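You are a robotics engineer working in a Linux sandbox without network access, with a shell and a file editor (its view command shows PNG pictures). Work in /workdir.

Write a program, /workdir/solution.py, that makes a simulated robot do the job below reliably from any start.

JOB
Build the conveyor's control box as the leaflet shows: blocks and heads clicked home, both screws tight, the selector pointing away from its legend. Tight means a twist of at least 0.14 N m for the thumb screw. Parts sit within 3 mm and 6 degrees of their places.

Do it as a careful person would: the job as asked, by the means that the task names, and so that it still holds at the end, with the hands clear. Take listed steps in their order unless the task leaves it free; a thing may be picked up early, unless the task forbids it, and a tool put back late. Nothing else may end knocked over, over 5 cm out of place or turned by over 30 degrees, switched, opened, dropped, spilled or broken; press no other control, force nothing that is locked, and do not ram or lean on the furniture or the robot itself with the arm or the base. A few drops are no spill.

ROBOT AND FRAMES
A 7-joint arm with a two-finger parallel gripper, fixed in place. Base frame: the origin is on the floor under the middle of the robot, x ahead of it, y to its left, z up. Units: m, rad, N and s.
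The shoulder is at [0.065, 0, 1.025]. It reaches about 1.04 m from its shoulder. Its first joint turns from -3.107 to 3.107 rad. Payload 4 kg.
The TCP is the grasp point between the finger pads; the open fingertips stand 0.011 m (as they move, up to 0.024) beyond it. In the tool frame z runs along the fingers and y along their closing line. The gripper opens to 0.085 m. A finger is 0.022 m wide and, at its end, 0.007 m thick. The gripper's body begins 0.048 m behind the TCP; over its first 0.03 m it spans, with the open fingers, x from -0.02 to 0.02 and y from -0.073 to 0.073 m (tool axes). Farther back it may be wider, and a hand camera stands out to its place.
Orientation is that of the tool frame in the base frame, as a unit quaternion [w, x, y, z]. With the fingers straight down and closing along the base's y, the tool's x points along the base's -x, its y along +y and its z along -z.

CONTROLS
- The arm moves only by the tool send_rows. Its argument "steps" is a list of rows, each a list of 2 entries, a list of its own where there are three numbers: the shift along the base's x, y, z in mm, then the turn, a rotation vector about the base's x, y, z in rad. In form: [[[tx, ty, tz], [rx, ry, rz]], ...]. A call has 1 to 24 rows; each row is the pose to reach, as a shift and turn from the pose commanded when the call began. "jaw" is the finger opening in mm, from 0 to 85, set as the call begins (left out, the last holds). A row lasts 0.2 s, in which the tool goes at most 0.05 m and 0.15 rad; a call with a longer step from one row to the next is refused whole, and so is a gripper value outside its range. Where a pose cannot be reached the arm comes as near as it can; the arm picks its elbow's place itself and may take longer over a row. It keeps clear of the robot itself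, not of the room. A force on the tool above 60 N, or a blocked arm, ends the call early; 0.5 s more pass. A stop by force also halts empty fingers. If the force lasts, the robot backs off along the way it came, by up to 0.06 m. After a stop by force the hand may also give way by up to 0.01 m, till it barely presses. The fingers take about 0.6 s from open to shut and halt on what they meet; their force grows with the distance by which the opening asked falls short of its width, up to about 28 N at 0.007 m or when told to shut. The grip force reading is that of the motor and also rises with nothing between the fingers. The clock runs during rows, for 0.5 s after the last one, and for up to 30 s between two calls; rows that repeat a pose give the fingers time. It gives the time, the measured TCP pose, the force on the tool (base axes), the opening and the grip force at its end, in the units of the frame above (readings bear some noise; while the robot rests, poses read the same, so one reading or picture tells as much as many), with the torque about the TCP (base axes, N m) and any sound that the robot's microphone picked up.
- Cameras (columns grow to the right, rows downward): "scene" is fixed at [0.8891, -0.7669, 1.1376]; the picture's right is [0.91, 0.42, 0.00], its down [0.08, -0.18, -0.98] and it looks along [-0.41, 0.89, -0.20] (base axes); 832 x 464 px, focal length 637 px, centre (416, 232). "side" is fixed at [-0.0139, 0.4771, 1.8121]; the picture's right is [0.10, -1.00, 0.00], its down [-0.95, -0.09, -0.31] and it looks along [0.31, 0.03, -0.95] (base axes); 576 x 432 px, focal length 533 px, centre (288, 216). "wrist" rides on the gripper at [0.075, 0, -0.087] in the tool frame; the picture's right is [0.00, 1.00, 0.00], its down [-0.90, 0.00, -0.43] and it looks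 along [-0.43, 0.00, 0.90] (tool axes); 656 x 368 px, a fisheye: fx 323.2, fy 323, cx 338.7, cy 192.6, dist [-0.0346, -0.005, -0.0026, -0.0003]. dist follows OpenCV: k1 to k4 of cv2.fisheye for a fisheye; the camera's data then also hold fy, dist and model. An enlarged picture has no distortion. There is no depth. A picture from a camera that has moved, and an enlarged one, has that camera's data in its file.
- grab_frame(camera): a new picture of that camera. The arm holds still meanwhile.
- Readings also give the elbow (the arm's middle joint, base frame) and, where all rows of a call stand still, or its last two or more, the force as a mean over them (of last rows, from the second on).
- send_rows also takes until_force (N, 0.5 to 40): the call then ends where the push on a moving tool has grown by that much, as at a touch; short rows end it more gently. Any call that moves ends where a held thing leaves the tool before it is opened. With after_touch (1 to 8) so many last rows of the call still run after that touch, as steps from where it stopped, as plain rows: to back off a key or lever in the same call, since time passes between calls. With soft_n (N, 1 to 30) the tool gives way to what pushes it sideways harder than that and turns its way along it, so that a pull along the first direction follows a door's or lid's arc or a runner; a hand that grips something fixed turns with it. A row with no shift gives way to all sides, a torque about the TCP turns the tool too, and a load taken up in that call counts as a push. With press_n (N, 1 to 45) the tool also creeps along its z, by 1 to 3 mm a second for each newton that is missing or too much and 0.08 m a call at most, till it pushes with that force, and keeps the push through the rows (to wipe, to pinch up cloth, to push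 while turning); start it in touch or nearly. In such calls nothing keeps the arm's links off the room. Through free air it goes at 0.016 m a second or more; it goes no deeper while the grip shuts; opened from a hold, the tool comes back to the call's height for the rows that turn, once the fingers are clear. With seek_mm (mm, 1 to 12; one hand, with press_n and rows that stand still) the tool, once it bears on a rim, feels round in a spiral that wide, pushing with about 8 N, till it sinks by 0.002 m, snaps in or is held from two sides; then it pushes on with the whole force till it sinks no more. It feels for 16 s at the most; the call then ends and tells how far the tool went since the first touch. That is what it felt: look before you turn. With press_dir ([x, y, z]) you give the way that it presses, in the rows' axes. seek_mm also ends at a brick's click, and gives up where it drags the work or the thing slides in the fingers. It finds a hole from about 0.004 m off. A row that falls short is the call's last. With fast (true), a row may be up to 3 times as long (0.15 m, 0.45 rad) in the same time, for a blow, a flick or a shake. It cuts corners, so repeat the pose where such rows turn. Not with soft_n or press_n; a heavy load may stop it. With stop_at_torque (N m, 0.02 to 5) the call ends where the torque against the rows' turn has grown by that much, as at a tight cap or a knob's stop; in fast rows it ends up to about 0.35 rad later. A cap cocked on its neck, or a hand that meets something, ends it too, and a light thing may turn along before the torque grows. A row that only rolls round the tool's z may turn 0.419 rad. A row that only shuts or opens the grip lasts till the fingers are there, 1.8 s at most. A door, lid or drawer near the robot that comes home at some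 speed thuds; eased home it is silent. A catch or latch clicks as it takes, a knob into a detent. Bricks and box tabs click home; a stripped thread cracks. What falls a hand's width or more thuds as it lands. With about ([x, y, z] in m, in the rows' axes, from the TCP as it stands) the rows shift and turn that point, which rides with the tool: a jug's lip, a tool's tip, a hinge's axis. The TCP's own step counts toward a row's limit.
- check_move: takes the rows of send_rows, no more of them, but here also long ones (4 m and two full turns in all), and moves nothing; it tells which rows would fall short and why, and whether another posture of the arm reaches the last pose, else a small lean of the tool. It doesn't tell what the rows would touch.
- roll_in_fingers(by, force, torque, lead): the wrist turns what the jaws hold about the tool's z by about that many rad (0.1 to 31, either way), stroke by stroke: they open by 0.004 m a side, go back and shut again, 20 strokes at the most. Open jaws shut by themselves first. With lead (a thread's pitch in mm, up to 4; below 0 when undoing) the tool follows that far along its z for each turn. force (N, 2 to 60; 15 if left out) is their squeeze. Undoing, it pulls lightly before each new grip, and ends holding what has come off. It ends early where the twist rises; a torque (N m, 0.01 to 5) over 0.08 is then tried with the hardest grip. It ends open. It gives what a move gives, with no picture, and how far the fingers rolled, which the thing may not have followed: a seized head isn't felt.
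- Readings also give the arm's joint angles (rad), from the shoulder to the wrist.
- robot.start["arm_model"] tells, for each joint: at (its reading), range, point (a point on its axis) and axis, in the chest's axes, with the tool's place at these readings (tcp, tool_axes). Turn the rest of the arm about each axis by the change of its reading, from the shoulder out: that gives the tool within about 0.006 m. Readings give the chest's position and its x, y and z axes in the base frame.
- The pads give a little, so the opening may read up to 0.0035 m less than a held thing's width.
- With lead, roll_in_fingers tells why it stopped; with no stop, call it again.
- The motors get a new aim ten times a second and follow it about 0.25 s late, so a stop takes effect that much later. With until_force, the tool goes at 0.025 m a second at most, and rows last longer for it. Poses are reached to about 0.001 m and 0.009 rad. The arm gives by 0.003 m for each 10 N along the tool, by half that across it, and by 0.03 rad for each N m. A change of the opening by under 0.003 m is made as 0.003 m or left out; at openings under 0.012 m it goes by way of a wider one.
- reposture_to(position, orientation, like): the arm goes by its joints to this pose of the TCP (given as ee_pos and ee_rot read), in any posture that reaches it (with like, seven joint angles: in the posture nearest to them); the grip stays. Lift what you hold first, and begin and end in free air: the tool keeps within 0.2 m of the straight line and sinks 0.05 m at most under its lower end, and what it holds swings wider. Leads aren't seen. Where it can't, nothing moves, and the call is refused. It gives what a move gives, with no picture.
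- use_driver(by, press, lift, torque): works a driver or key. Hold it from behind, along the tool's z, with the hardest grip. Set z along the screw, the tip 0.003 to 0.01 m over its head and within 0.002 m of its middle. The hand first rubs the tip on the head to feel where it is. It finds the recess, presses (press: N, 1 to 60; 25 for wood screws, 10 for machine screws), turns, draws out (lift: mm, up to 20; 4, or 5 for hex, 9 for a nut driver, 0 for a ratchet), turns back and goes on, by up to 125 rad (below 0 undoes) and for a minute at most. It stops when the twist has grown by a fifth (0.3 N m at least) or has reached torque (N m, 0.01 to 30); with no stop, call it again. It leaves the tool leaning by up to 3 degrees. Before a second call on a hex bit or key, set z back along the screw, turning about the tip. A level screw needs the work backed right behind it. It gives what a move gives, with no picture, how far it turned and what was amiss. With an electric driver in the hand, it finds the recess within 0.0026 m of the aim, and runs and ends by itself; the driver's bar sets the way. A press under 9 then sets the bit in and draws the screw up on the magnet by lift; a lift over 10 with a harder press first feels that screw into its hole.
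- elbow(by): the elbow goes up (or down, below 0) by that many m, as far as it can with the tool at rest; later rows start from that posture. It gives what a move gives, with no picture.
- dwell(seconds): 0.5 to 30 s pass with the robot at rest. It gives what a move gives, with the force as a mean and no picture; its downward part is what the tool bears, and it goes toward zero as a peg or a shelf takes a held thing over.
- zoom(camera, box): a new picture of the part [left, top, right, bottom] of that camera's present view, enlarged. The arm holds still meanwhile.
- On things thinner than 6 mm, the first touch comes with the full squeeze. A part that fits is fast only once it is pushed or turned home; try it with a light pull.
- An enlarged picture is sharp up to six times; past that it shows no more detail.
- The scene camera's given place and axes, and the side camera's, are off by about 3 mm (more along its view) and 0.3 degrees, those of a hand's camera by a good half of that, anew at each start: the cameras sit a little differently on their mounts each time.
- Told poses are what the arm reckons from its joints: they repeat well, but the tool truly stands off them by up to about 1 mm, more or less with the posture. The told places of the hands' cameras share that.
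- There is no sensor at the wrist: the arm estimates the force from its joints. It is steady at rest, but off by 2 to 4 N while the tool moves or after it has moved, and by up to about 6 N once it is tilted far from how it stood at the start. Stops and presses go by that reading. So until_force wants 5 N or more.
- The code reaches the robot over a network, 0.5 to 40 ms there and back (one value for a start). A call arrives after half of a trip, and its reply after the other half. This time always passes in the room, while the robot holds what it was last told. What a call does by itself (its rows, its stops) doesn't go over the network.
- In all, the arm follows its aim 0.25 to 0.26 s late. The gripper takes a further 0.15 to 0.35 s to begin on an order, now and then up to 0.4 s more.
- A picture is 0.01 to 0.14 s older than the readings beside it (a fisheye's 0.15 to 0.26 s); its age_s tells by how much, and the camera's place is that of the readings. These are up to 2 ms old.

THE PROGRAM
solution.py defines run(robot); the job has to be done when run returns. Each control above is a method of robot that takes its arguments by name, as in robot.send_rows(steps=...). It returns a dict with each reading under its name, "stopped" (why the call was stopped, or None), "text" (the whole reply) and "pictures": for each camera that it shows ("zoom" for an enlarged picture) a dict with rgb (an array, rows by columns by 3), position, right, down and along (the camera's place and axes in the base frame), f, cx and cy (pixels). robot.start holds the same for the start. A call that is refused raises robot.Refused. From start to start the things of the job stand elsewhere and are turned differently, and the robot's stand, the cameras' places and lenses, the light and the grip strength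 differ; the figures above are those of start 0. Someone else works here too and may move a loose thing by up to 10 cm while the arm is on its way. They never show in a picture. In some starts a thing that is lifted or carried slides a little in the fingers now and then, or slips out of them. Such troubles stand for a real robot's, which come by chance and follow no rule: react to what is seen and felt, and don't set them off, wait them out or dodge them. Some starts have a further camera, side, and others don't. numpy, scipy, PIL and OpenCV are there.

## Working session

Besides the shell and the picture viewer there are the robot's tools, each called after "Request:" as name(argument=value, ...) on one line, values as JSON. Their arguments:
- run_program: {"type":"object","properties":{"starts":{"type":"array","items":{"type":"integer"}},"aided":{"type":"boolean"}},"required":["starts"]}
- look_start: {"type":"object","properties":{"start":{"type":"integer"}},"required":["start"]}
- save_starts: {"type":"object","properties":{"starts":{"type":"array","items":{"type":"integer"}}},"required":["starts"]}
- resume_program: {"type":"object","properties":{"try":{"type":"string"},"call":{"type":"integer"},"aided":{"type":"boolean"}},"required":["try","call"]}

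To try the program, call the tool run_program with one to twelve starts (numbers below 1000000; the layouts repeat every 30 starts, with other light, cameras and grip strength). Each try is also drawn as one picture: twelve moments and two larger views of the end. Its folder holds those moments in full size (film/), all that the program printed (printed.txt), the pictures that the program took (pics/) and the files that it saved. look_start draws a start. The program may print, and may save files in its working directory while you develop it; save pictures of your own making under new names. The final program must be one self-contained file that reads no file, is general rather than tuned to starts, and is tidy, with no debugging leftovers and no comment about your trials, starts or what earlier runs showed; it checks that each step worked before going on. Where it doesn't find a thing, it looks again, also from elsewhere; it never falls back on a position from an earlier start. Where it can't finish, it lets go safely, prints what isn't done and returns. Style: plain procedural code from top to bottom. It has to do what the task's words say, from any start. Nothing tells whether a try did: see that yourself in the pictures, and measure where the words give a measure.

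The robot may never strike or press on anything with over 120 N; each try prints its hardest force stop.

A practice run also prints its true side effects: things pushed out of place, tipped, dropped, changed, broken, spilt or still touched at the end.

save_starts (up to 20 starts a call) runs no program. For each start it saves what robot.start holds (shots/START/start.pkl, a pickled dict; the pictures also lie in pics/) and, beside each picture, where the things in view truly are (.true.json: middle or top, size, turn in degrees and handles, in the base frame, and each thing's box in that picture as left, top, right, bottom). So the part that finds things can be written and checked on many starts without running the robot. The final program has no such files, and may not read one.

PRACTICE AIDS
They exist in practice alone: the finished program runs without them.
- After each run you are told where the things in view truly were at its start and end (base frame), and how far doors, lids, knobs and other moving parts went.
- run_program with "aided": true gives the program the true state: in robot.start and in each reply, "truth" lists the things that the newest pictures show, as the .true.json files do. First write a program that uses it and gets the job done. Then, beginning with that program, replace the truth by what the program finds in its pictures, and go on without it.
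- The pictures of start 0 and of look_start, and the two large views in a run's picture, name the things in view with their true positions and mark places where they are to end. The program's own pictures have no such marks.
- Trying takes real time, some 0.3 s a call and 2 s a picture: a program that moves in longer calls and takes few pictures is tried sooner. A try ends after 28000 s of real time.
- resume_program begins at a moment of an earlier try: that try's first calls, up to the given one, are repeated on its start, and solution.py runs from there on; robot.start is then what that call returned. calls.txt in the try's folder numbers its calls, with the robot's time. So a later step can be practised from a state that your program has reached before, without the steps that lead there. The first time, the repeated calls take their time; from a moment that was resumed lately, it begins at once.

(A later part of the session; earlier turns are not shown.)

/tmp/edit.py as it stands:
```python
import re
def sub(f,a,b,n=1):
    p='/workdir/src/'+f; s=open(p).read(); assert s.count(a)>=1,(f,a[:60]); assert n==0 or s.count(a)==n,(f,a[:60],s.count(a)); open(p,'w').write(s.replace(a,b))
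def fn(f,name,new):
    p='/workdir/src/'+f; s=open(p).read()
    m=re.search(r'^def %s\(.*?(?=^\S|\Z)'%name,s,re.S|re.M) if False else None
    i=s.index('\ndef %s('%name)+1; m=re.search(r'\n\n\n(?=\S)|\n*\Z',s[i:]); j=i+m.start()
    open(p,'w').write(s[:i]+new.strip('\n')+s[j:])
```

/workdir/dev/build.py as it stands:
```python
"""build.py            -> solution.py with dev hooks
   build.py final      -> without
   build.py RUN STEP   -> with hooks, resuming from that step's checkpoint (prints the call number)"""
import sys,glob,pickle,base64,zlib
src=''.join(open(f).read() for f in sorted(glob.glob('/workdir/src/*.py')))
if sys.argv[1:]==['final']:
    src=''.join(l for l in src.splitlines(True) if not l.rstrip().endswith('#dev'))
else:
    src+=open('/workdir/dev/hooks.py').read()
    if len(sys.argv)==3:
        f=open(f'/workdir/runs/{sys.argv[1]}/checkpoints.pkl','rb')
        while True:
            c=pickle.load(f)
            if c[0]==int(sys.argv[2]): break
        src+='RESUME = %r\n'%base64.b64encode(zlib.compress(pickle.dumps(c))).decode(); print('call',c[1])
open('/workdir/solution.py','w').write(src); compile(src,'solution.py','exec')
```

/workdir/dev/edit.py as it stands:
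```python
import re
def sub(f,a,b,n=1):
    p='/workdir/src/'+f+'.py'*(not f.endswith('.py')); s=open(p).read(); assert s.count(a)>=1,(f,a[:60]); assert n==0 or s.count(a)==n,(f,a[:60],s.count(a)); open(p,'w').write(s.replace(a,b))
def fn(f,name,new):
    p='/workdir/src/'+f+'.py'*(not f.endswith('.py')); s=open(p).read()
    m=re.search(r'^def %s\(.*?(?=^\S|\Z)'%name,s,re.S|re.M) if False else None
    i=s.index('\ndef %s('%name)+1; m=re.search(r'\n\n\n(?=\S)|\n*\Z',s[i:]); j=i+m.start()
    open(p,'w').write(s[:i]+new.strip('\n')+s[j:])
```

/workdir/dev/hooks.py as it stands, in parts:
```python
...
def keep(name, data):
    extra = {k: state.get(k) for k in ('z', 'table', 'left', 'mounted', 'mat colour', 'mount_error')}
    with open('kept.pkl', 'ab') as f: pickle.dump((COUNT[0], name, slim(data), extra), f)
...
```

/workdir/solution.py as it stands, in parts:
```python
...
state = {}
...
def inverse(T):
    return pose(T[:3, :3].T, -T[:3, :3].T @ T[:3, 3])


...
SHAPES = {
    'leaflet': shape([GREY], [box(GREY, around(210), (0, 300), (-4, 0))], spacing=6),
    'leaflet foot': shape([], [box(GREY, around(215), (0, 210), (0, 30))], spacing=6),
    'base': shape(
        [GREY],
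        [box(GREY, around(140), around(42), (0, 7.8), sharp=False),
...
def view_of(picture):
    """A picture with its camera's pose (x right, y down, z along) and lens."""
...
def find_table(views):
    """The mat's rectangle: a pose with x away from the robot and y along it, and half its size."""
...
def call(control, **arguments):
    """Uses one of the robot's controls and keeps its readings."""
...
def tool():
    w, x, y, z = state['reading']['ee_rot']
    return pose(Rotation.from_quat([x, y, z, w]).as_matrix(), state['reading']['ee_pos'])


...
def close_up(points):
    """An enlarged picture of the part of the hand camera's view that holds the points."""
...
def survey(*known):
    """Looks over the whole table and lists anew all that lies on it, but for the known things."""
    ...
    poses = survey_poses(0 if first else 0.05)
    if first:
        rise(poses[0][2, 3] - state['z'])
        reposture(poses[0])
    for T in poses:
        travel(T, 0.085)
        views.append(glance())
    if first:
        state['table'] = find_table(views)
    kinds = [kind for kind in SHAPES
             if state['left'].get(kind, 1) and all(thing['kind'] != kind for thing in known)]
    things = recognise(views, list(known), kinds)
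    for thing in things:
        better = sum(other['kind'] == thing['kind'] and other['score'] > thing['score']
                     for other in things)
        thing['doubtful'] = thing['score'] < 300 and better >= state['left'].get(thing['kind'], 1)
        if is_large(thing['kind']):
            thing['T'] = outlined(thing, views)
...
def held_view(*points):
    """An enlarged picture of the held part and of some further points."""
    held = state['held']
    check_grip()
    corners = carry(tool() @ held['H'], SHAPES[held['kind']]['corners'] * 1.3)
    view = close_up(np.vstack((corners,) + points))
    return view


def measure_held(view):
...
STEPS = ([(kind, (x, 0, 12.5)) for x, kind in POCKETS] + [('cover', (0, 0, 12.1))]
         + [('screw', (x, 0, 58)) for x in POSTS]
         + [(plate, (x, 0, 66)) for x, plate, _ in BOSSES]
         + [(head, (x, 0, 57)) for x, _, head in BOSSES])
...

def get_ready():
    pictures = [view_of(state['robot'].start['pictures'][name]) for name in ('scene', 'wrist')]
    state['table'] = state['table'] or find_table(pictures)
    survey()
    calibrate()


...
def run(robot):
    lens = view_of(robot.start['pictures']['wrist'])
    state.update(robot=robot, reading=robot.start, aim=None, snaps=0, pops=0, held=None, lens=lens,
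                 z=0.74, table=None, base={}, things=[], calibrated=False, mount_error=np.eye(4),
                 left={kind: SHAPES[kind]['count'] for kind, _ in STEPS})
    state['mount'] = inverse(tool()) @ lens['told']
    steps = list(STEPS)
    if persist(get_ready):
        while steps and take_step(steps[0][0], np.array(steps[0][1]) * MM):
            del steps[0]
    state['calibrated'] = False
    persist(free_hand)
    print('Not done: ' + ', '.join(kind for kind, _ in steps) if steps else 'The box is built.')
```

```bash
cd /workdir; export OPENBLAS_NUM_THREADS=1; cat > /tmp/e.py <<'EOF'
exec(open('/workdir/dev/edit.py').read())
sub('70_work', """    view = close_up(np.vstack((corners,) + points))
    keep('held', (view, held, state['base']))  #dev
    return view
""", """    view = close_up(np.vstack((corners,) + points))  #dev
    keep('held', (view, held, state['base']))  #dev
    return view  #dev
    return close_up(np.vstack((corners,) + points))
""")
sub('80_run', """def get_ready():
    if RESUME: return  #dev
    pictures = [view_of(state['robot'].start['pictures'][name]) for name in ('scene', 'wrist')]
    state['table'] = state['table'] or find_table(pictures)
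    survey()
""", """def first_look():
    \"\"\"The table, roughly, as the fixed camera and the hand's show it; None if they never do.\"\"\"
    for _ in range(3):
        table = find_table([view_of(call('grab_frame', camera=name)['pictures'][name])
                            for name in ('scene', 'wrist')])
        if table:
            return table
    return None


def get_ready():
    if RESUME: return  #dev
    survey()
""")
sub('80_run', """                 z=0.74, table=None, base={}, things=[], calibrated=False, mount_error=np.eye(4),
                 left={kind: SHAPES[kind]['count'] for kind, _ in STEPS})
    state['mount'] = inverse(tool()) @ lens['told']
""", """                 z=0.74, base={}, things=[], calibrated=False, mount_error=np.eye(4),
                 left={kind: SHAPES[kind]['count'] for kind, _ in STEPS})
    state.update(mount=inverse(tool()) @ lens['told'], table=first_look())
    if not state['table']:
        print('Nothing is done: the table is not to be seen.')
        return
""")
sub('50_look', "state['table'] = find_table(views)\n", "state['table'] = find_table(views) or state['table']\n")
p='/workdir/dev/build.py'; s=open(p).read()
s=s.replace("""if not l.rstrip().endswith('#dev'))
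""","""if not l.rstrip().endswith('#dev'))
    import re
    src=re.sub(r'\\n+(# -{20})', r'\\n\\n\\n\\1', src); src=re.sub(r'\\n{4,}','\\n\\n\\n',src).rstrip('\\n')+'\\n'
""")
open(p,'w').write(s)
EOF
python3 /tmp/e.py; python3 dev/build.py final; awk 'length>100' solution.py; python3 /tmp/lint.py; grep -n -B3 -A1 "^# -----" solution.py | head -70; cat dev/hooks.py
```

```text
unused ['run']
unused imports []
24-state = {}
25-
26-
27:# ---------------------------------------------------------------- poses
28-
--
90-    return unit((point - SHOULDER) * (1, 1, 0))
91-
92-
93:# ---------------------------------------------------------------- shapes
94-
--
343-HAND_CORNERS = np.vstack([solid['corners'] for solid in HAND_REST + hand_solids(0.06)])
344-
345-
346:# ---------------------------------------------------------------- pictures
347-
--
423-    return pose(R, middle), np.sort(size) * cell / 2
424-
425-
426:# ---------------------------------------------------------------- fitting a shape's edges
427-
--
576-    return base, error
577-
578-
579:# ---------------------------------------------------------------- finding things by their colours
580-
--
787-    return found
788-
789-
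790:# ---------------------------------------------------------------- the arm
791-
--
990-    return hand_view(call('zoom', camera='wrist', box=corners)['pictures']['zoom'])
991-
992-
993:# ---------------------------------------------------------------- moving among the things
994-
--
1087-        raise Mishap('the arm fell short of its goal')
1088-
1089-
1090:# ---------------------------------------------------------------- looking
1091-
--
1446-    state.update(mount_error=error, z=T[2, 3], calibrated=True)
1447-
1448-
1449:# ---------------------------------------------------------------- choosing grasps and places
1450-
--
1667-    raise Mishap(f'the {kind} cannot be grasped')
1668-
1669-
1670:# ---------------------------------------------------------------- picking and setting down
1671-
--
1872-    raise Mishap('the base is out of reach')
1873-
1874-
1875:# ---------------------------------------------------------------- mounting
1876-
--
2050-    raise Mishap('the screw does not get tight')
2051-
2052-
2053:# ---------------------------------------------------------------- the job


# ---- development hooks
import pickle, time, base64, zlib
np.set_printoptions(precision=2, suppress=True, linewidth=200)
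LOG = open('log.txt', 'w'); CALLS = open('trace.txt', 'w'); T0 = time.time(); COUNT = [0, 0]; KEPT = []; RESUME = None
def desc(T): return '%s yaw %.1f tilt %.1f' % ((T[:3, 3] * 1000).round(1), np.degrees(np.arctan2(T[1, 0], T[0, 0])), np.degrees(angle_between(Z, T[:3, 2])))
def note(*a):
    print(COUNT[0], *a, file=LOG, flush=True)
    pass
def trace(control, arguments, reply):
    COUNT[0] += 1
    heard = [l for l in reply['text'].splitlines() if l.startswith('heard')]
    print(COUNT[0], control, len(arguments.get('steps', '')), {k: v for k, v in arguments.items() if k != 'steps'}, reply.get('ee_pos'), reply.get('ft_force'), reply.get('finger_gap'), reply.get('joint angles'), heard, reply['stopped'], file=CALLS, flush=True)
    if [h for h in heard if h != 'heard: snap'] or reply['stopped'] and 'as much as' not in reply['stopped']: note('   >', heard, (reply['stopped'] or '')[:90])
def slim(x):
    if isinstance(x, dict):
        return {k: (cv2.imencode('.jpg', v, [1, 95])[1] if k == 'rgb' else slim(v)) for k, v in x.items() if k not in ('smooth', 'chart')}
    if isinstance(x, (list, tuple)): return [slim(v) for v in x]
    return x
def keep(name, data):
    extra = {k: state.get(k) for k in ('z', 'table', 'left', 'mounted', 'mat colour', 'mount_error')}
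    with open('kept.pkl', 'ab') as f: pickle.dump((COUNT[0], name, slim(data), extra), f)
_add = add_to_base
def add_to_base(kind, shift):
    state['mounted'] = state.get('mounted', []) + [(kind, shift)]; _add(kind, shift)
def checkpoint(number, kind):
    note('==== step', number, kind, 'real %.0f s cpu %.0f s clock %s' % (time.time() - T0, time.process_time(), state['reading'].get('clock')))
    s = {k: v for k, v in state.items() if k not in ('robot', 'reading', 'lens', 'charts')}
    with open('checkpoints.pkl', 'ab') as f: pickle.dump((number, COUNT[0], s), f)
def resumed():
    if RESUME is None: return None
    number, COUNT[0], s = pickle.loads(zlib.decompress(base64.b64decode(RESUME)))
    state.update(s); state['mounted'] = []
    for kind, shift in s.get('mounted', []): add_to_base(kind, shift)
    state['lens'] = view_of(state['robot'].grab_frame(camera='wrist')['pictures']['wrist']); COUNT[0] += 1
    return number
```

```bash
cd /workdir; rm -rf /tmp/src_031; cp -r src /tmp/src_031; python3 dev/build.py
```

```text
(no output)
```

Request:
run_program(starts=[120,121,122,123,124,125,127,128,129,130,131,139])

```text
start 120: the program ran to its end; ended at 2526 s after 786 calls; force stops 0; side effects: none; picture: runs/031_start120/film.png
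truly, at the start (base frame, m): control box base middle [0.239, 0.456, 0.771], turned 41.0 degrees; control box cover middle [0.657, 0.274, 0.769], turned -45.0 degrees; green legend plate middle [0.244, 0.599, 0.745], turned 100.0 degrees; white legend plate middle [0.193, 0.83, 0.742], turned 47.0 degrees; yellow legend plate middle [0.088, 0.726, 0.742], turned 143.0 degrees; green contact block middle [0.171, 0.615, 0.756], turned -136.0 degrees; lamp block middle [0.405, 0.385, 0.756], turned -6.0 degrees; green contact block middle [0.42, 0.548, 0.756], turned -117.0 degrees; green contact block middle [0.417, 0.289, 0.756], turned 173.0 degrees; red contact block middle [0.424, 0.614, 0.756], turned 107.0 degrees; red contact block middle [0.091, 0.523, 0.756], turned -76.0 degrees; terminal block middle [-0.005, 0.659, 0.754], turned 165.0 degrees; thumb screw middle [0.507, 0.405, 0.754], turned -68.0 degrees; thumb screw middle [0.443, 0.456, 0.754], turned 73.0 degrees; green button head middle [0.618, 0.43, 0.754], turned 82.0 degrees; selector head middle [0.481, 0.095, 0.761], turned -77.0 degrees
truly, at the end (base frame, m): control box base middle [0.239, 0.456, 0.771], turned 41.0 degrees; control box cover middle [0.579, 0.34, 0.77], turned -19.0 degrees; green legend plate middle [0.244, 0.599, 0.745], turned 100.0 degrees; white legend plate middle [0.193, 0.83, 0.742], turned 47.0 degrees; yellow legend plate middle [0.088, 0.726, 0.742], turned 143.0 degrees; green contact block middle [0.247, 0.463, 0.769], turned -139.0 degrees; lamp block middle [0.211, 0.432, 0.769], turned 41.0 degrees; green contact block middle [0.23, 0.449, 0.769], turned -139.0 degrees; green contact block middle [0.194, 0.417, 0.769], turned -138.0 degrees; red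 contact block middle [0.267, 0.48, 0.769], turned 41.0 degrees; red contact block middle [0.283, 0.495, 0.769], turned -139.0 degrees; terminal block middle [0.299, 0.509, 0.766], turned 41.0 degrees; thumb screw middle [0.529, 0.469, 0.754], turned 31.0 degrees; thumb screw middle [0.443, 0.456, 0.754], turned 73.0 degrees; green button head middle [0.618, 0.43, 0.754], turned 82.0 degrees; selector head middle [0.481, 0.095, 0.761], turned -77.0 degrees
Trying again: stopped in row 14: the held thing left the tool; the commanded pose is now the measured one
Trying again: stopped in row 11: the held thing left the tool; the commanded pose is now the measured one
Trying again: no cover is to be seen
Trying again: no cover is to be seen
Trying again: no cover is to be seen
Trying again: no cover is to be seen
Trying again: no cover is to be seen
Trying again: no cover is to be seen
Trying again: no cover is to be seen
Not done: cover, screw, screw, green plate, white plate, yellow plate, button head, selector head, mushroom head

start 121: the program ran to its end; ended at 1192 s after 571 calls; force stops 0; side effects: none; picture: runs/031_start121/film.png
truly, at the start (base frame, m): control box base middle [0.527, 0.123, 0.771], turned -85.0 degrees; control box cover middle [0.679, -0.284, 0.769], turned 70.0 degrees; green legend plate middle [0.448, 0.323, 0.742], turned -35.0 degrees; white legend plate middle [0.42, 0.262, 0.742], turned 129.0 degrees; yellow legend plate middle [0.497, 0.418, 0.742], turned -23.0 degrees; green contact block middle [0.443, 0.578, 0.756], turned 40.0 degrees; lamp block middle [0.554, 0.643, 0.756], turned 118.0 degrees; green contact block middle [0.341, 0.485, 0.756], turned 40.0 degrees; green contact block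 middle [0.646, 0.226, 0.756], turned -124.0 degrees; red contact block middle [0.634, 0.305, 0.756], turned -71.0 degrees; red contact block middle [0.436, 0.48, 0.756], turned -80.0 degrees; terminal block middle [0.359, 0.19, 0.754], turned -22.0 degrees; thumb screw middle [0.569, -0.138, 0.754], turned -147.0 degrees; thumb screw middle [0.376, 0.055, 0.754], turned -86.0 degrees; green button head middle [0.342, -0.086, 0.754], turned -132.0 degrees; selector head middle [0.394, -0.363, 0.761], turned 70.0 degrees
truly, at the end (base frame, m): control box base middle [0.526, 0.123, 0.771], turned -85.0 degrees; control box cover middle [0.527, 0.112, 0.781], turned -85.0 degrees; green legend plate middle [0.516, 0.17, 0.808], turned -85.0 degrees; white legend plate middle [0.521, 0.123, 0.808], turned -85.0 degrees; yellow legend plate middle [0.525, 0.075, 0.808], turned -85.0 degrees; green contact block middle [0.527, 0.112, 0.769], turned 95.0 degrees; lamp block middle [0.523, 0.16, 0.769], turned 95.0 degrees; green contact block middle [0.521, 0.182, 0.769], turned 95.0 degrees; green contact block middle [0.525, 0.134, 0.769], turned -85.0 degrees; red contact block middle [0.53, 0.086, 0.769], turned -85.0 degrees; red contact block middle [0.532, 0.064, 0.769], turned -85.0 degrees; terminal block middle [0.534, 0.043, 0.766], turned -85.0 degrees; thumb screw middle [0.517, 0.22, 0.807], turned -129.0 degrees; thumb screw middle [0.535, 0.027, 0.807], turned -115.0 degrees; green button head middle [0.522, 0.171, 0.811], turned -120.0 degrees; selector head middle [0.526, 0.123, 0.818], turned -83.0 degrees
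The box is built.

start 122: the program ran to its end; ended at 1135 s after 536 calls; force stops 0; side effects: none; picture: runs/031_start122/film.png
truly, at the start (base frame, m): control box base middle [0.459, 0.05, 0.771], turned -91.0 degrees; control box cover middle [0.61, -0.174, 0.769], turned -96.0 degrees; green legend plate middle [0.423, 0.513, 0.742], turned 164.0 degrees; white legend plate middle [0.57, -0.005, 0.742], turned -88.0 degrees; yellow legend plate middle [0.345, 0.474, 0.742], turned 18.0 degrees; green contact block middle [0.371, 0.139, 0.756], turned -131.0 degrees; lamp block middle [0.55, 0.108, 0.756], turned -45.0 degrees; green contact block middle [0.427, 0.276, 0.756], turned 165.0 degrees; green contact block middle [0.306, 0.153, 0.756], turned -154.0 degrees; red contact block middle [0.379, 0.382, 0.756], turned 57.0 degrees; red contact block middle [0.311, 0.346, 0.756], turned -17.0 degrees; terminal block middle [0.374, 0.198, 0.754], turned -151.0 degrees; thumb screw middle [0.367, -0.028, 0.754], turned -63.0 degrees; thumb screw middle [0.373, 0.02, 0.754], turned -115.0 degrees; green button head middle [0.511, -0.331, 0.754], turned -105.0 degrees; selector head middle [0.339, -0.196, 0.761], turned -120.0 degrees
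truly, at the end (base frame, m): control box base middle [0.458, 0.05, 0.771], turned -91.0 degrees; control box cover middle [0.458, 0.038, 0.781], turned -91.0 degrees; green legend plate middle [0.454, 0.098, 0.808], turned -91.0 degrees; white legend plate middle [0.452, 0.049, 0.808], turned -91.0 degrees; yellow legend plate middle [0.451, 0.002, 0.808], turned -91.0 degrees; green contact block middle [0.459, 0.109, 0.769], turned -91.0 degrees; lamp block middle [0.459, 0.087, 0.769], turned 89.0 degrees; green contact block middle [0.457, 0.039, 0.768], turned -91.0 degrees; green contact block middle [0.458, 0.061, 0.769], turned -91.0 degrees; red contact block middle [0.457, -0.009, 0.769], turned -91.0 degrees; red contact block middle [0.457, 0.013, 0.769], turned 89.0 degrees; terminal block middle [0.456, -0.03, 0.766], turned 89.0 degrees; thumb screw middle [0.46, 0.147, 0.807], turned -61.0 degrees; thumb screw middle [0.456, -0.047, 0.807], turned -143.0 degrees; green button head middle [0.459, 0.097, 0.811], turned -83.0 degrees; selector head middle [0.458, 0.049, 0.818], turned -91.0 degrees
The box is built.

start 123: the program ran to its end; ended at 1242 s after 576 calls; force stops 0; side effects: none; picture: runs/031_start123/film.png
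truly, at the start (base frame, m): control box base middle [0.32, 0.471, 0.771], turned -125.0 degrees; control box cover middle [0.761, 0.333, 0.769], turned -174.0 degrees; green legend plate middle [0.239, 0.688, 0.754], turned 48.0 degrees; white legend plate middle [0.431, 0.625, 0.742], turned 32.0 degrees; yellow legend plate middle [0.137, 0.817, 0.742], turned 26.0 degrees; green contact block middle [0.255, 0.55, 0.756], turned -86.0 degrees; lamp block middle [0.036, 0.542, 0.756], turned -161.0 degrees; green contact block middle [0.067, 0.584, 0.756], turned -33.0 degrees; green contact block middle [0.298, 0.28, 0.756], turned -106.0 degrees; red contact block middle [0.128, 0.417, 0.756], turned -124.0 degrees; red contact block middle [0.194, 0.628, 0.756], turned -88.0 degrees; terminal block middle [0.137, 0.542, 0.754], turned 152.0 degrees; thumb screw middle [0.725, 0.162, 0.754], turned 96.0 degrees; thumb screw middle [0.494, 0.441, 0.754], turned 12.0 degrees; green button head middle [0.403, 0.248, 0.754], turned 100.0 degrees; selector head middle [0.66, 0.195, 0.761], turned -161.0 degrees
truly, at the end (base frame, m): control box base middle [0.32, 0.472, 0.771], turned -125.0 degrees; control box cover middle [0.314, 0.462, 0.781], turned -125.0 degrees; green legend plate middle [0.343, 0.514, 0.808], turned -125.0 degrees; white legend plate middle [0.316, 0.474, 0.808], turned -125.0 degrees; yellow legend plate middle [0.288, 0.435, 0.808], turned -125.0 degrees; green contact block middle [0.354, 0.52, 0.769], turned -125.0 degrees; lamp block middle [0.341, 0.502, 0.769], turned -125.0 degrees; green contact block middle [0.326, 0.481, 0.769], turned -125.0 degrees; green contact block middle [0.314, 0.463, 0.769], turned -125.0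 degrees; red contact block middle [0.299, 0.441, 0.769], turned -125.0 degrees; red contact block middle [0.286, 0.423, 0.769], turned -125.0 degrees; terminal block middle [0.274, 0.406, 0.766], turned 55.0 degrees; thumb screw middle [0.376, 0.551, 0.807], turned 114.0 degrees; thumb screw middle [0.264, 0.392, 0.807], turned -6.0 degrees; green button head middle [0.348, 0.51, 0.812], turned -140.0 degrees; selector head middle [0.32, 0.471, 0.818], turned -124.0 degrees
The box is built.

start 124: the program ran to its end; ended at 1255 s after 590 calls; force stops 0; side effects: none; picture: runs/031_start124/film.png
truly, at the start (base frame, m): control box base middle [0.554, 0.135, 0.771], turned 178.0 degrees; control box cover middle [0.699, -0.093, 0.769], turned -101.0 degrees; green legend plate middle [0.502, 0.496, 0.742], turned -132.0 degrees; white legend plate middle [0.849, 0.341, 0.742], turned -38.0 degrees; yellow legend plate middle [0.804, 0.394, 0.745], turned 111.0 degrees; green contact block middle [0.493, 0.297, 0.756], turned -40.0 degrees; lamp block middle [0.519, 0.002, 0.756], turned -132.0 degrees; green contact block middle [0.623, 0.329, 0.756], turned -158.0 degrees; green contact block middle [0.536, 0.389, 0.756], turned 68.0 degrees; red contact block middle [0.535, 0.23, 0.756], turned -40.0 degrees; red contact block middle [0.439, 0.222, 0.756], turned 79.0 degrees; terminal block middle [0.605, 0.4, 0.754], turned -24.0 degrees; thumb screw middle [0.501, -0.102, 0.754], turned -31.0 degrees; thumb screw middle [0.6, 0.046, 0.754], turned 54.0 degrees; green button head middle [0.467, -0.276, 0.754], turned -25.0 degrees; selector head middle [0.667, -0.384, 0.761], turned 31.0 degrees
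truly, at the end (base frame, m): control box base middle [0.555, 0.135, 0.771], turned 178.0 degrees; control box cover middle [0.544, 0.135, 0.781], turned 178.0 degrees; green legend plate middle [0.603, 0.139, 0.808], turned 178.0 degrees; white legend plate middle [0.555, 0.141, 0.808], turned 179.0 degrees; yellow legend plate middle [0.507, 0.142, 0.808], turned 178.0 degrees; green contact block middle [0.614, 0.134, 0.769], turned -1.0 degrees; lamp block middle [0.592, 0.134, 0.769], turned 178.0 degrees; green contact block middle [0.544, 0.136, 0.769], turned 178.0 degrees; green contact block middle [0.566, 0.135, 0.769], turned -1.0 degrees; red contact block middle [0.518, 0.136, 0.769], turned -1.0 degrees; red contact block middle [0.496, 0.137, 0.769], turned -2.0 degrees; terminal block middle [0.475, 0.138, 0.766], turned -1.0 degrees; thumb screw middle [0.652, 0.133, 0.807], turned -23.0 degrees; thumb screw middle [0.458, 0.138, 0.807], turned 22.0 degrees; green button head middle [0.603, 0.134, 0.812], turned 106.0 degrees; selector head middle [0.555, 0.135, 0.818], turned 178.0 degrees
The box is built.

start 125: the program ran to its end; ended at 1347 s after 628 calls; force stops 0; side effects: none; picture: runs/031_start125/film.png
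truly, at the start (base frame, m): control box base middle [0.387, 0.494, 0.771], turned 141.0 degrees; control box cover middle [0.649, 0.324, 0.769], turned 136.0 degrees; green legend plate middle [0.171, 0.648, 0.751], turned -102.0 degrees; white legend plate middle [0.065, 0.526, 0.742], turned -122.0 degrees; yellow legend plate middle [0.198, 0.451, 0.742], turned -20.0 degrees; green contact block middle [0.269, 0.377, 0.756], turned 94.0 degrees; lamp block middle [0.259, 0.821, 0.756], turned -19.0 degrees; green contact block middle [0.024, 0.592, 0.756], turned 41.0 degrees; green contact block middle [0.339, 0.682, 0.756], turned 54.0 degrees; red contact block middle [0.323, 0.418, 0.756], turned -79.0 degrees; red contact block middle [0.082, 0.637, 0.756], turned -141.0 degrees; terminal block middle [-0.035, 0.624, 0.754], turned -159.0 degrees; thumb screw middle [0.742, 0.137, 0.754], turned -145.0 degrees; thumb screw middle [0.545, 0.46, 0.754], turned -39.0 degrees; green button head middle [0.393, 0.261, 0.754], turned -85.0 degrees; selector head middle [0.696, 0.084, 0.761], turned 127.0 degrees
truly, at the end (base frame, m): control box base middle [0.387, 0.494, 0.771], turned 141.0 degrees; control box cover middle [0.379, 0.502, 0.781], turned 142.0 degrees; green legend plate middle [0.428, 0.469, 0.808], turned 141.0 degrees; white legend plate middle [0.391, 0.499, 0.808], turned 142.0 degrees; yellow legend plate middle [0.353, 0.529, 0.808], turned 141.0 degrees; green contact block middle [0.396, 0.488, 0.769], turned 141.0 degrees; lamp block middle [0.416, 0.471, 0.769], turned -37.0 degrees; green contact block middle [0.433, 0.458, 0.769], turned -38.0 degrees; green contact block middle [0.379, 0.501, 0.769], turned 142.0 degrees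; red contact block middle [0.358, 0.518, 0.769], turned -38.0 degrees; red contact block middle [0.341, 0.531, 0.769], turned -39.0 degrees; terminal block middle [0.325, 0.544, 0.766], turned -39.0 degrees; thumb screw middle [0.311, 0.555, 0.807], turned -107.0 degrees; thumb screw middle [0.463, 0.434, 0.807], turned -48.0 degrees; green button head middle [0.425, 0.465, 0.811], turned -79.0 degrees; selector head middle [0.387, 0.495, 0.818], turned 143.0 degrees
Trying again: the yellow plate is not in the fingers
The box is built.

start 127: the program ran to its end; ended at 1176 s after 552 calls; force stops 0; side effects: none; picture: runs/031_start127/film.png
truly, at the start (base frame, m): control box base middle [0.439, 0.467, 0.771], turned 39.0 degrees; control box cover middle [0.713, 0.297, 0.769], turned -43.0 degrees; green legend plate middle [0.22, 0.834, 0.742], turned -47.0 degrees; white legend plate middle [0.494, 0.37, 0.742], turned -87.0 degrees; yellow legend plate middle [0.201, 0.414, 0.742], turned 68.0 degrees; green contact block middle [0.166, 0.679, 0.756], turned 39.0 degrees; lamp block middle [0.129, 0.515, 0.756], turned -88.0 degrees; green contact block middle [0.222, 0.61, 0.756], turned -161.0 degrees; green contact block middle [0.328, 0.314, 0.756], turned -159.0 degrees; red contact block middle [0.136, 0.63, 0.756], turned 23.0 degrees; red contact block middle [0.127, 0.777, 0.756], turned 102.0 degrees; terminal block middle [0.393, 0.57, 0.754], turned -153.0 degrees; thumb screw middle [0.737, 0.424, 0.754], turned -5.0 degrees; thumb screw middle [0.557, 0.198, 0.754], turned 55.0 degrees; green button head middle [0.643, 0.02, 0.754], turned -72.0 degrees; selector head middle [0.499, 0.156, 0.761], turned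 57.0 degrees
truly, at the end (base frame, m): control box base middle [0.439, 0.467, 0.771], turned 39.0 degrees; control box cover middle [0.448, 0.474, 0.781], turned 39.0 degrees; green legend plate middle [0.406, 0.433, 0.808], turned 38.0 degrees; white legend plate middle [0.444, 0.462, 0.808], turned 39.0 degrees; yellow legend plate middle [0.481, 0.493, 0.808], turned 39.0 degrees; green contact block middle [0.431, 0.46, 0.769], turned 39.0 degrees; lamp block middle [0.41, 0.444, 0.769], turned -142.0 degrees; green contact block middle [0.448, 0.474, 0.769], turned -141.0 degrees; green contact block middle [0.393, 0.43, 0.769], turned -141.0 degrees; red contact block middle [0.485, 0.504, 0.769], turned 39.0 degrees; red contact block middle [0.468, 0.49, 0.769], turned 39.0 degrees; terminal block middle [0.502, 0.517, 0.766], turned -141.0 degrees; thumb screw middle [0.515, 0.527, 0.807], turned -38.0 degrees; thumb screw middle [0.364, 0.406, 0.807], turned 65.0 degrees; green button head middle [0.402, 0.437, 0.811], turned 42.0 degrees; selector head middle [0.44, 0.467, 0.818], turned 37.0 degrees
The box is built.

start 128: the program ran to its end; ended at 1180 s after 535 calls; force stops 0; side effects: none; picture: runs/031_start128/film.png
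truly, at the start (base frame, m): control box base middle [0.513, 0.082, 0.771], turned -92.0 degrees; control box cover middle [0.613, -0.279, 0.769], turned -170.0 degrees; green legend plate middle [0.356, 0.249, 0.742], turned -95.0 degrees; white legend plate middle [0.645, 0.194, 0.742], turned -168.0 degrees; yellow legend plate middle [0.572, 0.53, 0.742], turned -166.0 degrees; green contact block middle [0.308, 0.376, 0.756], turned 111.0 degrees; lamp block middle [0.298, 0.067, 0.756], turned 158.0 degrees; green contact block middle [0.383, 0.053, 0.756], turned -156.0 degrees; green contact block middle [0.692, 0.316, 0.756], turned 3.0 degrees; red contact block middle [0.476, 0.285, 0.756], turned 156.0 degrees; red contact block middle [0.456, 0.474, 0.756], turned -2.0 degrees; terminal block middle [0.478, 0.552, 0.754], turned -87.0 degrees; thumb screw middle [0.593, 0.1, 0.754], turned -70.0 degrees; thumb screw middle [0.604, -0.008, 0.754], turned -55.0 degrees; green button head middle [0.379, -0.173, 0.754], turned -172.0 degrees; selector head middle [0.574, -0.106, 0.761], turned 42.0 degrees
truly, at the end (base frame, m): control box base middle [0.514, 0.083, 0.771], turned -92.0 degrees; control box cover middle [0.514, 0.071, 0.781], turned -92.0 degrees; green legend plate middle [0.51, 0.131, 0.808], turned -92.0 degrees; white legend plate middle [0.509, 0.082, 0.808], turned -92.0 degrees; yellow legend plate middle [0.507, 0.034, 0.808], turned -92.0 degrees; green contact block middle [0.514, 0.094, 0.769], turned 89.0 degrees; lamp block middle [0.515, 0.12, 0.769], turned -92.0 degrees; green contact block middle [0.513, 0.072, 0.769], turned -91.0 degrees; green contact block middle [0.515, 0.142, 0.769], turned 88.0 degrees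; red contact block middle [0.512, 0.024, 0.769], turned -91.0 degrees; red contact block middle [0.512, 0.046, 0.769], turned 89.0 degrees; terminal block middle [0.511, 0.003, 0.766], turned -92.0 degrees; thumb screw middle [0.517, 0.18, 0.807], turned -73.0 degrees; thumb screw middle [0.511, -0.014, 0.807], turned -61.0 degrees; green button head middle [0.515, 0.13, 0.811], turned -158.0 degrees; selector head middle [0.514, 0.082, 0.818], turned -93.0 degrees
The box is built.

start 129: the program ran to its end; ended at 1740 s after 740 calls; force stops 0; side effects: none; picture: runs/031_start129/film.png
truly, at the start (base frame, m): control box base middle [0.287, 0.496, 0.771], turned -132.0 degrees; control box cover middle [0.673, 0.33, 0.769], turned 40.0 degrees; green legend plate middle [-0.072, 0.57, 0.742], turned 59.0 degrees; white legend plate middle [0.315, 0.668, 0.742], turned 30.0 degrees; yellow legend plate middle [0.133, 0.478, 0.742], turned 70.0 degrees; green contact block middle [0.109, 0.353, 0.756], turned 145.0 degrees; lamp block middle [0.071, 0.524, 0.756], turned 173.0 degrees; green contact block middle [0.186, 0.321, 0.756], turned 64.0 degrees; green contact block middle [0.238, 0.24, 0.756], turned -6.0 degrees; red contact block middle [0.087, 0.608, 0.756], turned 21.0 degrees; red contact block middle [0.021, 0.618, 0.756], turned -151.0 degrees; terminal block middle [0.138, 0.829, 0.754], turned 36.0 degrees; thumb screw middle [0.52, 0.451, 0.754], turned 119.0 degrees; thumb screw middle [0.362, 0.133, 0.754], turned -128.0 degrees; green button head middle [0.515, 0.064, 0.754], turned -136.0 degrees; selector head middle [0.326, 0.273, 0.761], turned 61.0 degrees
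truly, at the end (base frame, m): control box base middle [0.287, 0.496, 0.771], turned -132.0 degrees; control box cover middle [0.279, 0.488, 0.781], turned -132.0 degrees; green legend plate middle [0.315, 0.536, 0.808], turned -132.0 degrees; white legend plate middle [0.282, 0.5, 0.808], turned -132.0 degrees; yellow legend plate middle [0.25, 0.464, 0.808], turned -132.0 degrees; green contact block middle [0.279, 0.488, 0.769], turned 48.0 degrees; lamp block middle [0.311, 0.523, 0.769], turned 48.0 degrees; green contact block middle [0.326, 0.54, 0.769], turned 48.0 degrees; green contact block middle [0.294, 0.504, 0.769], turned 48.0 degrees; red contact block middle [0.247, 0.452, 0.769], turned 48.0 degrees; red contact block middle [0.262, 0.468, 0.769], turned -132.0 degrees; terminal block middle [0.233, 0.436, 0.766], turned 48.0 degrees; thumb screw middle [0.351, 0.568, 0.807], turned 122.0 degrees; thumb screw middle [0.222, 0.424, 0.807], turned -110.0 degrees; green button head middle [0.318, 0.532, 0.811], turned 4.0 degrees; selector head middle [0.286, 0.496, 0.818], turned -133.0 degrees
Trying again: stopped in row 14: the held thing left the tool; the commanded pose is now the measured one
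Trying again: stopped in row 9: the held thing left the tool; the commanded pose is now the measured one
The box is built.

start 130: the program ran to its end; ended at 1380 s after 629 calls; force stops 0; side effects: none; picture: runs/031_start130/film.png
truly, at the start (base frame, m): control box base middle [0.39, 0.477, 0.771], turned 45.0 degrees; control box cover middle [0.436, 0.337, 0.769], turned 38.0 degrees; green legend plate middle [0.168, 0.823, 0.745], turned -175.0 degrees; white legend plate middle [0.285, 0.641, 0.75], turned -137.0 degrees; yellow legend plate middle [0.059, 0.735, 0.742], turned -26.0 degrees; green contact block middle [0.014, 0.588, 0.756], turned 89.0 degrees; lamp block middle [0.246, 0.788, 0.756], turned -118.0 degrees; green contact block middle [0.204, 0.469, 0.756], turned -31.0 degrees; green contact block middle [0.148, 0.471, 0.756], turned 106.0 degrees; red contact block middle [0.165, 0.396, 0.756], turned -5.0 degrees; red contact block middle [0.221, 0.557, 0.756], turned 122.0 degrees; terminal block middle [0.131, 0.548, 0.754], turned 40.0 degrees; thumb screw middle [0.457, 0.215, 0.754], turned 30.0 degrees; thumb screw middle [0.294, 0.325, 0.754], turned 3.0 degrees; green button head middle [0.468, 0.091, 0.754], turned -146.0 degrees; selector head middle [0.563, 0.501, 0.761], turned 99.0 degrees
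truly, at the end (base frame, m): control box base middle [0.39, 0.477, 0.771], turned 45.0 degrees; control box cover middle [0.398, 0.485, 0.781], turned 45.0 degrees; green legend plate middle [0.36, 0.439, 0.808], turned 44.0 degrees; white legend plate middle [0.394, 0.474, 0.808], turned 44.0 degrees; yellow legend plate middle [0.429, 0.507, 0.808], turned 44.0 degrees; green contact block middle [0.349, 0.436, 0.769], turned 45.0 degrees; lamp block middle [0.364, 0.451, 0.769], turned -135.0 degrees; green contact block middle [0.383, 0.47, 0.769], turned -135.0 degrees; green contact block middle [0.398, 0.485, 0.769], turned 45.0 degrees; red contact block middle [0.417, 0.503, 0.769], turned 45.0 degrees; red contact block middle [0.432, 0.519, 0.769], turned 45.0 degrees; terminal block middle [0.447, 0.534, 0.766], turned 44.0 degrees; thumb screw middle [0.459, 0.546, 0.807], turned 41.0 degrees; thumb screw middle [0.322, 0.409, 0.807], turned -42.0 degrees; green button head middle [0.356, 0.443, 0.811], turned -18.0 degrees; selector head middle [0.391, 0.477, 0.818], turned 43.0 degrees
Trying again: the cover has been moved
The box is built.

start 131: the program ran to its end; ended at 1286 s after 603 calls; force stops 0; side effects: none; picture: runs/031_start131/film.png
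truly, at the start (base frame, m): control box base middle [0.474, 0.379, 0.771], turned -53.0 degrees; control box cover middle [0.744, 0.202, 0.769], turned -70.0 degrees; green legend plate middle [0.11, 0.684, 0.742], turned 65.0 degrees; white legend plate middle [0.068, 0.618, 0.742], turned 22.0 degrees; yellow legend plate middle [0.293, 0.681, 0.745], turned -174.0 degrees; green contact block middle [0.398, 0.609, 0.756], turned 25.0 degrees; lamp block middle [0.529, 0.473, 0.756], turned 156.0 degrees; green contact block middle [0.299, 0.357, 0.756], turned -110.0 degrees; green contact block middle [0.237, 0.457, 0.756], turned 95.0 degrees; red contact block middle [0.071, 0.518, 0.756], turned -90.0 degrees; red contact block middle [0.159, 0.446, 0.756], turned -100.0 degrees; terminal block middle [0.133, 0.412, 0.754], turned 55.0 degrees; thumb screw middle [0.348, 0.266, 0.754], turned 158.0 degrees; thumb screw middle [0.423, 0.304, 0.754], turned 87.0 degrees; green button head middle [0.578, 0.089, 0.754], turned 141.0 degrees; selector head middle [0.589, -0.014, 0.761], turned 153.0 degrees
truly, at the end (base frame, m): control box base middle [0.473, 0.379, 0.771], turned -53.0 degrees; control box cover middle [0.48, 0.37, 0.781], turned -53.0 degrees; green legend plate middle [0.44, 0.414, 0.808], turned -53.0 degrees; white legend plate middle [0.469, 0.376, 0.808], turned -53.0 degrees; yellow legend plate middle [0.498, 0.338, 0.808], turned -53.0 degrees; green contact block middle [0.438, 0.427, 0.769], turned 127.0 degrees; lamp block middle [0.451, 0.409, 0.769], turned -53.0 degrees; green contact block middle [0.467, 0.388, 0.769], turned -54.0 degrees; green contact block middle [0.48, 0.371, 0.769], turned 127.0 degrees; red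 contact block middle [0.496, 0.35, 0.769], turned -53.0 degrees; red contact block middle [0.509, 0.332, 0.769], turned 128.0 degrees; terminal block middle [0.522, 0.316, 0.766], turned -52.0 degrees; thumb screw middle [0.415, 0.457, 0.807], turned 147.0 degrees; thumb screw middle [0.532, 0.302, 0.807], turned 41.0 degrees; green button head middle [0.444, 0.417, 0.811], turned 161.0 degrees; selector head middle [0.473, 0.379, 0.818], turned -52.0 degrees
Trying again: the mushroom head has been moved
The box is built.

start 139: the program ran to its end; ended at 1298 s after 612 calls; force stops 0; side effects: none; picture: runs/031_start139/film.png
truly, at the start (base frame, m): control box base middle [0.443, 0.354, 0.771], turned -45.0 degrees; control box cover middle [0.591, 0.369, 0.769], turned -44.0 degrees; green legend plate middle [0.095, 0.459, 0.742], turned 54.0 degrees; white legend plate middle [0.219, 0.663, 0.753], turned 152.0 degrees; yellow legend plate middle [0.465, 0.551, 0.742], turned -175.0 degrees; green contact block middle [0.02, 0.58, 0.756], turned 70.0 degrees; lamp block middle [0.247, 0.336, 0.756], turned -62.0 degrees; green contact block middle [0.333, 0.305, 0.756], turned -122.0 degrees; green contact block middle [0.299, 0.509, 0.756], turned -158.0 degrees; red contact block middle [0.28, 0.773, 0.756], turned -106.0 degrees; red contact block middle [0.136, 0.679, 0.756], turned 114.0 degrees; terminal block middle [0.425, 0.677, 0.754], turned 86.0 degrees; thumb screw middle [0.591, 0.267, 0.754], turned -44.0 degrees; thumb screw middle [0.468, 0.147, 0.754], turned 7.0 degrees; green button head middle [0.342, 0.213, 0.754], turned -124.0 degrees; selector head middle [0.687, -0.007, 0.761], turned 153.0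 degrees
truly, at the end (base frame, m): control box base middle [0.444, 0.354, 0.771], turned -45.0 degrees; control box cover middle [0.452, 0.346, 0.781], turned -45.0 degrees; green legend plate middle [0.406, 0.384, 0.808], turned -45.0 degrees; white legend plate middle [0.44, 0.35, 0.808], turned -45.0 degrees; yellow legend plate middle [0.474, 0.316, 0.808], turned -45.0 degrees; lamp block middle [0.417, 0.38, 0.769], turned -45.0 degrees; green contact block middle [0.402, 0.396, 0.769], turned -45.0 degrees; green contact block middle [0.436, 0.362, 0.769], turned 135.0 degrees; red contact block middle [0.47, 0.328, 0.769], turned 135.0 degrees; red contact block middle [0.485, 0.312, 0.769], turned -45.0 degrees; terminal block middle [0.5, 0.297, 0.766], turned -45.0 degrees; thumb screw middle [0.375, 0.423, 0.807], turned -29.0 degrees; thumb screw middle [0.512, 0.285, 0.807], turned 11.0 degrees; green button head middle [0.41, 0.388, 0.811], turned -102.0 degrees; selector head middle [0.444, 0.354, 0.818], turned -46.0 degrees; red mushroom head middle [0.478, 0.32, 0.82], turned -47.0 degrees
Trying again: stopped in row 6: the held thing left the tool; the commanded pose is now the measured one
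The box is built.
```

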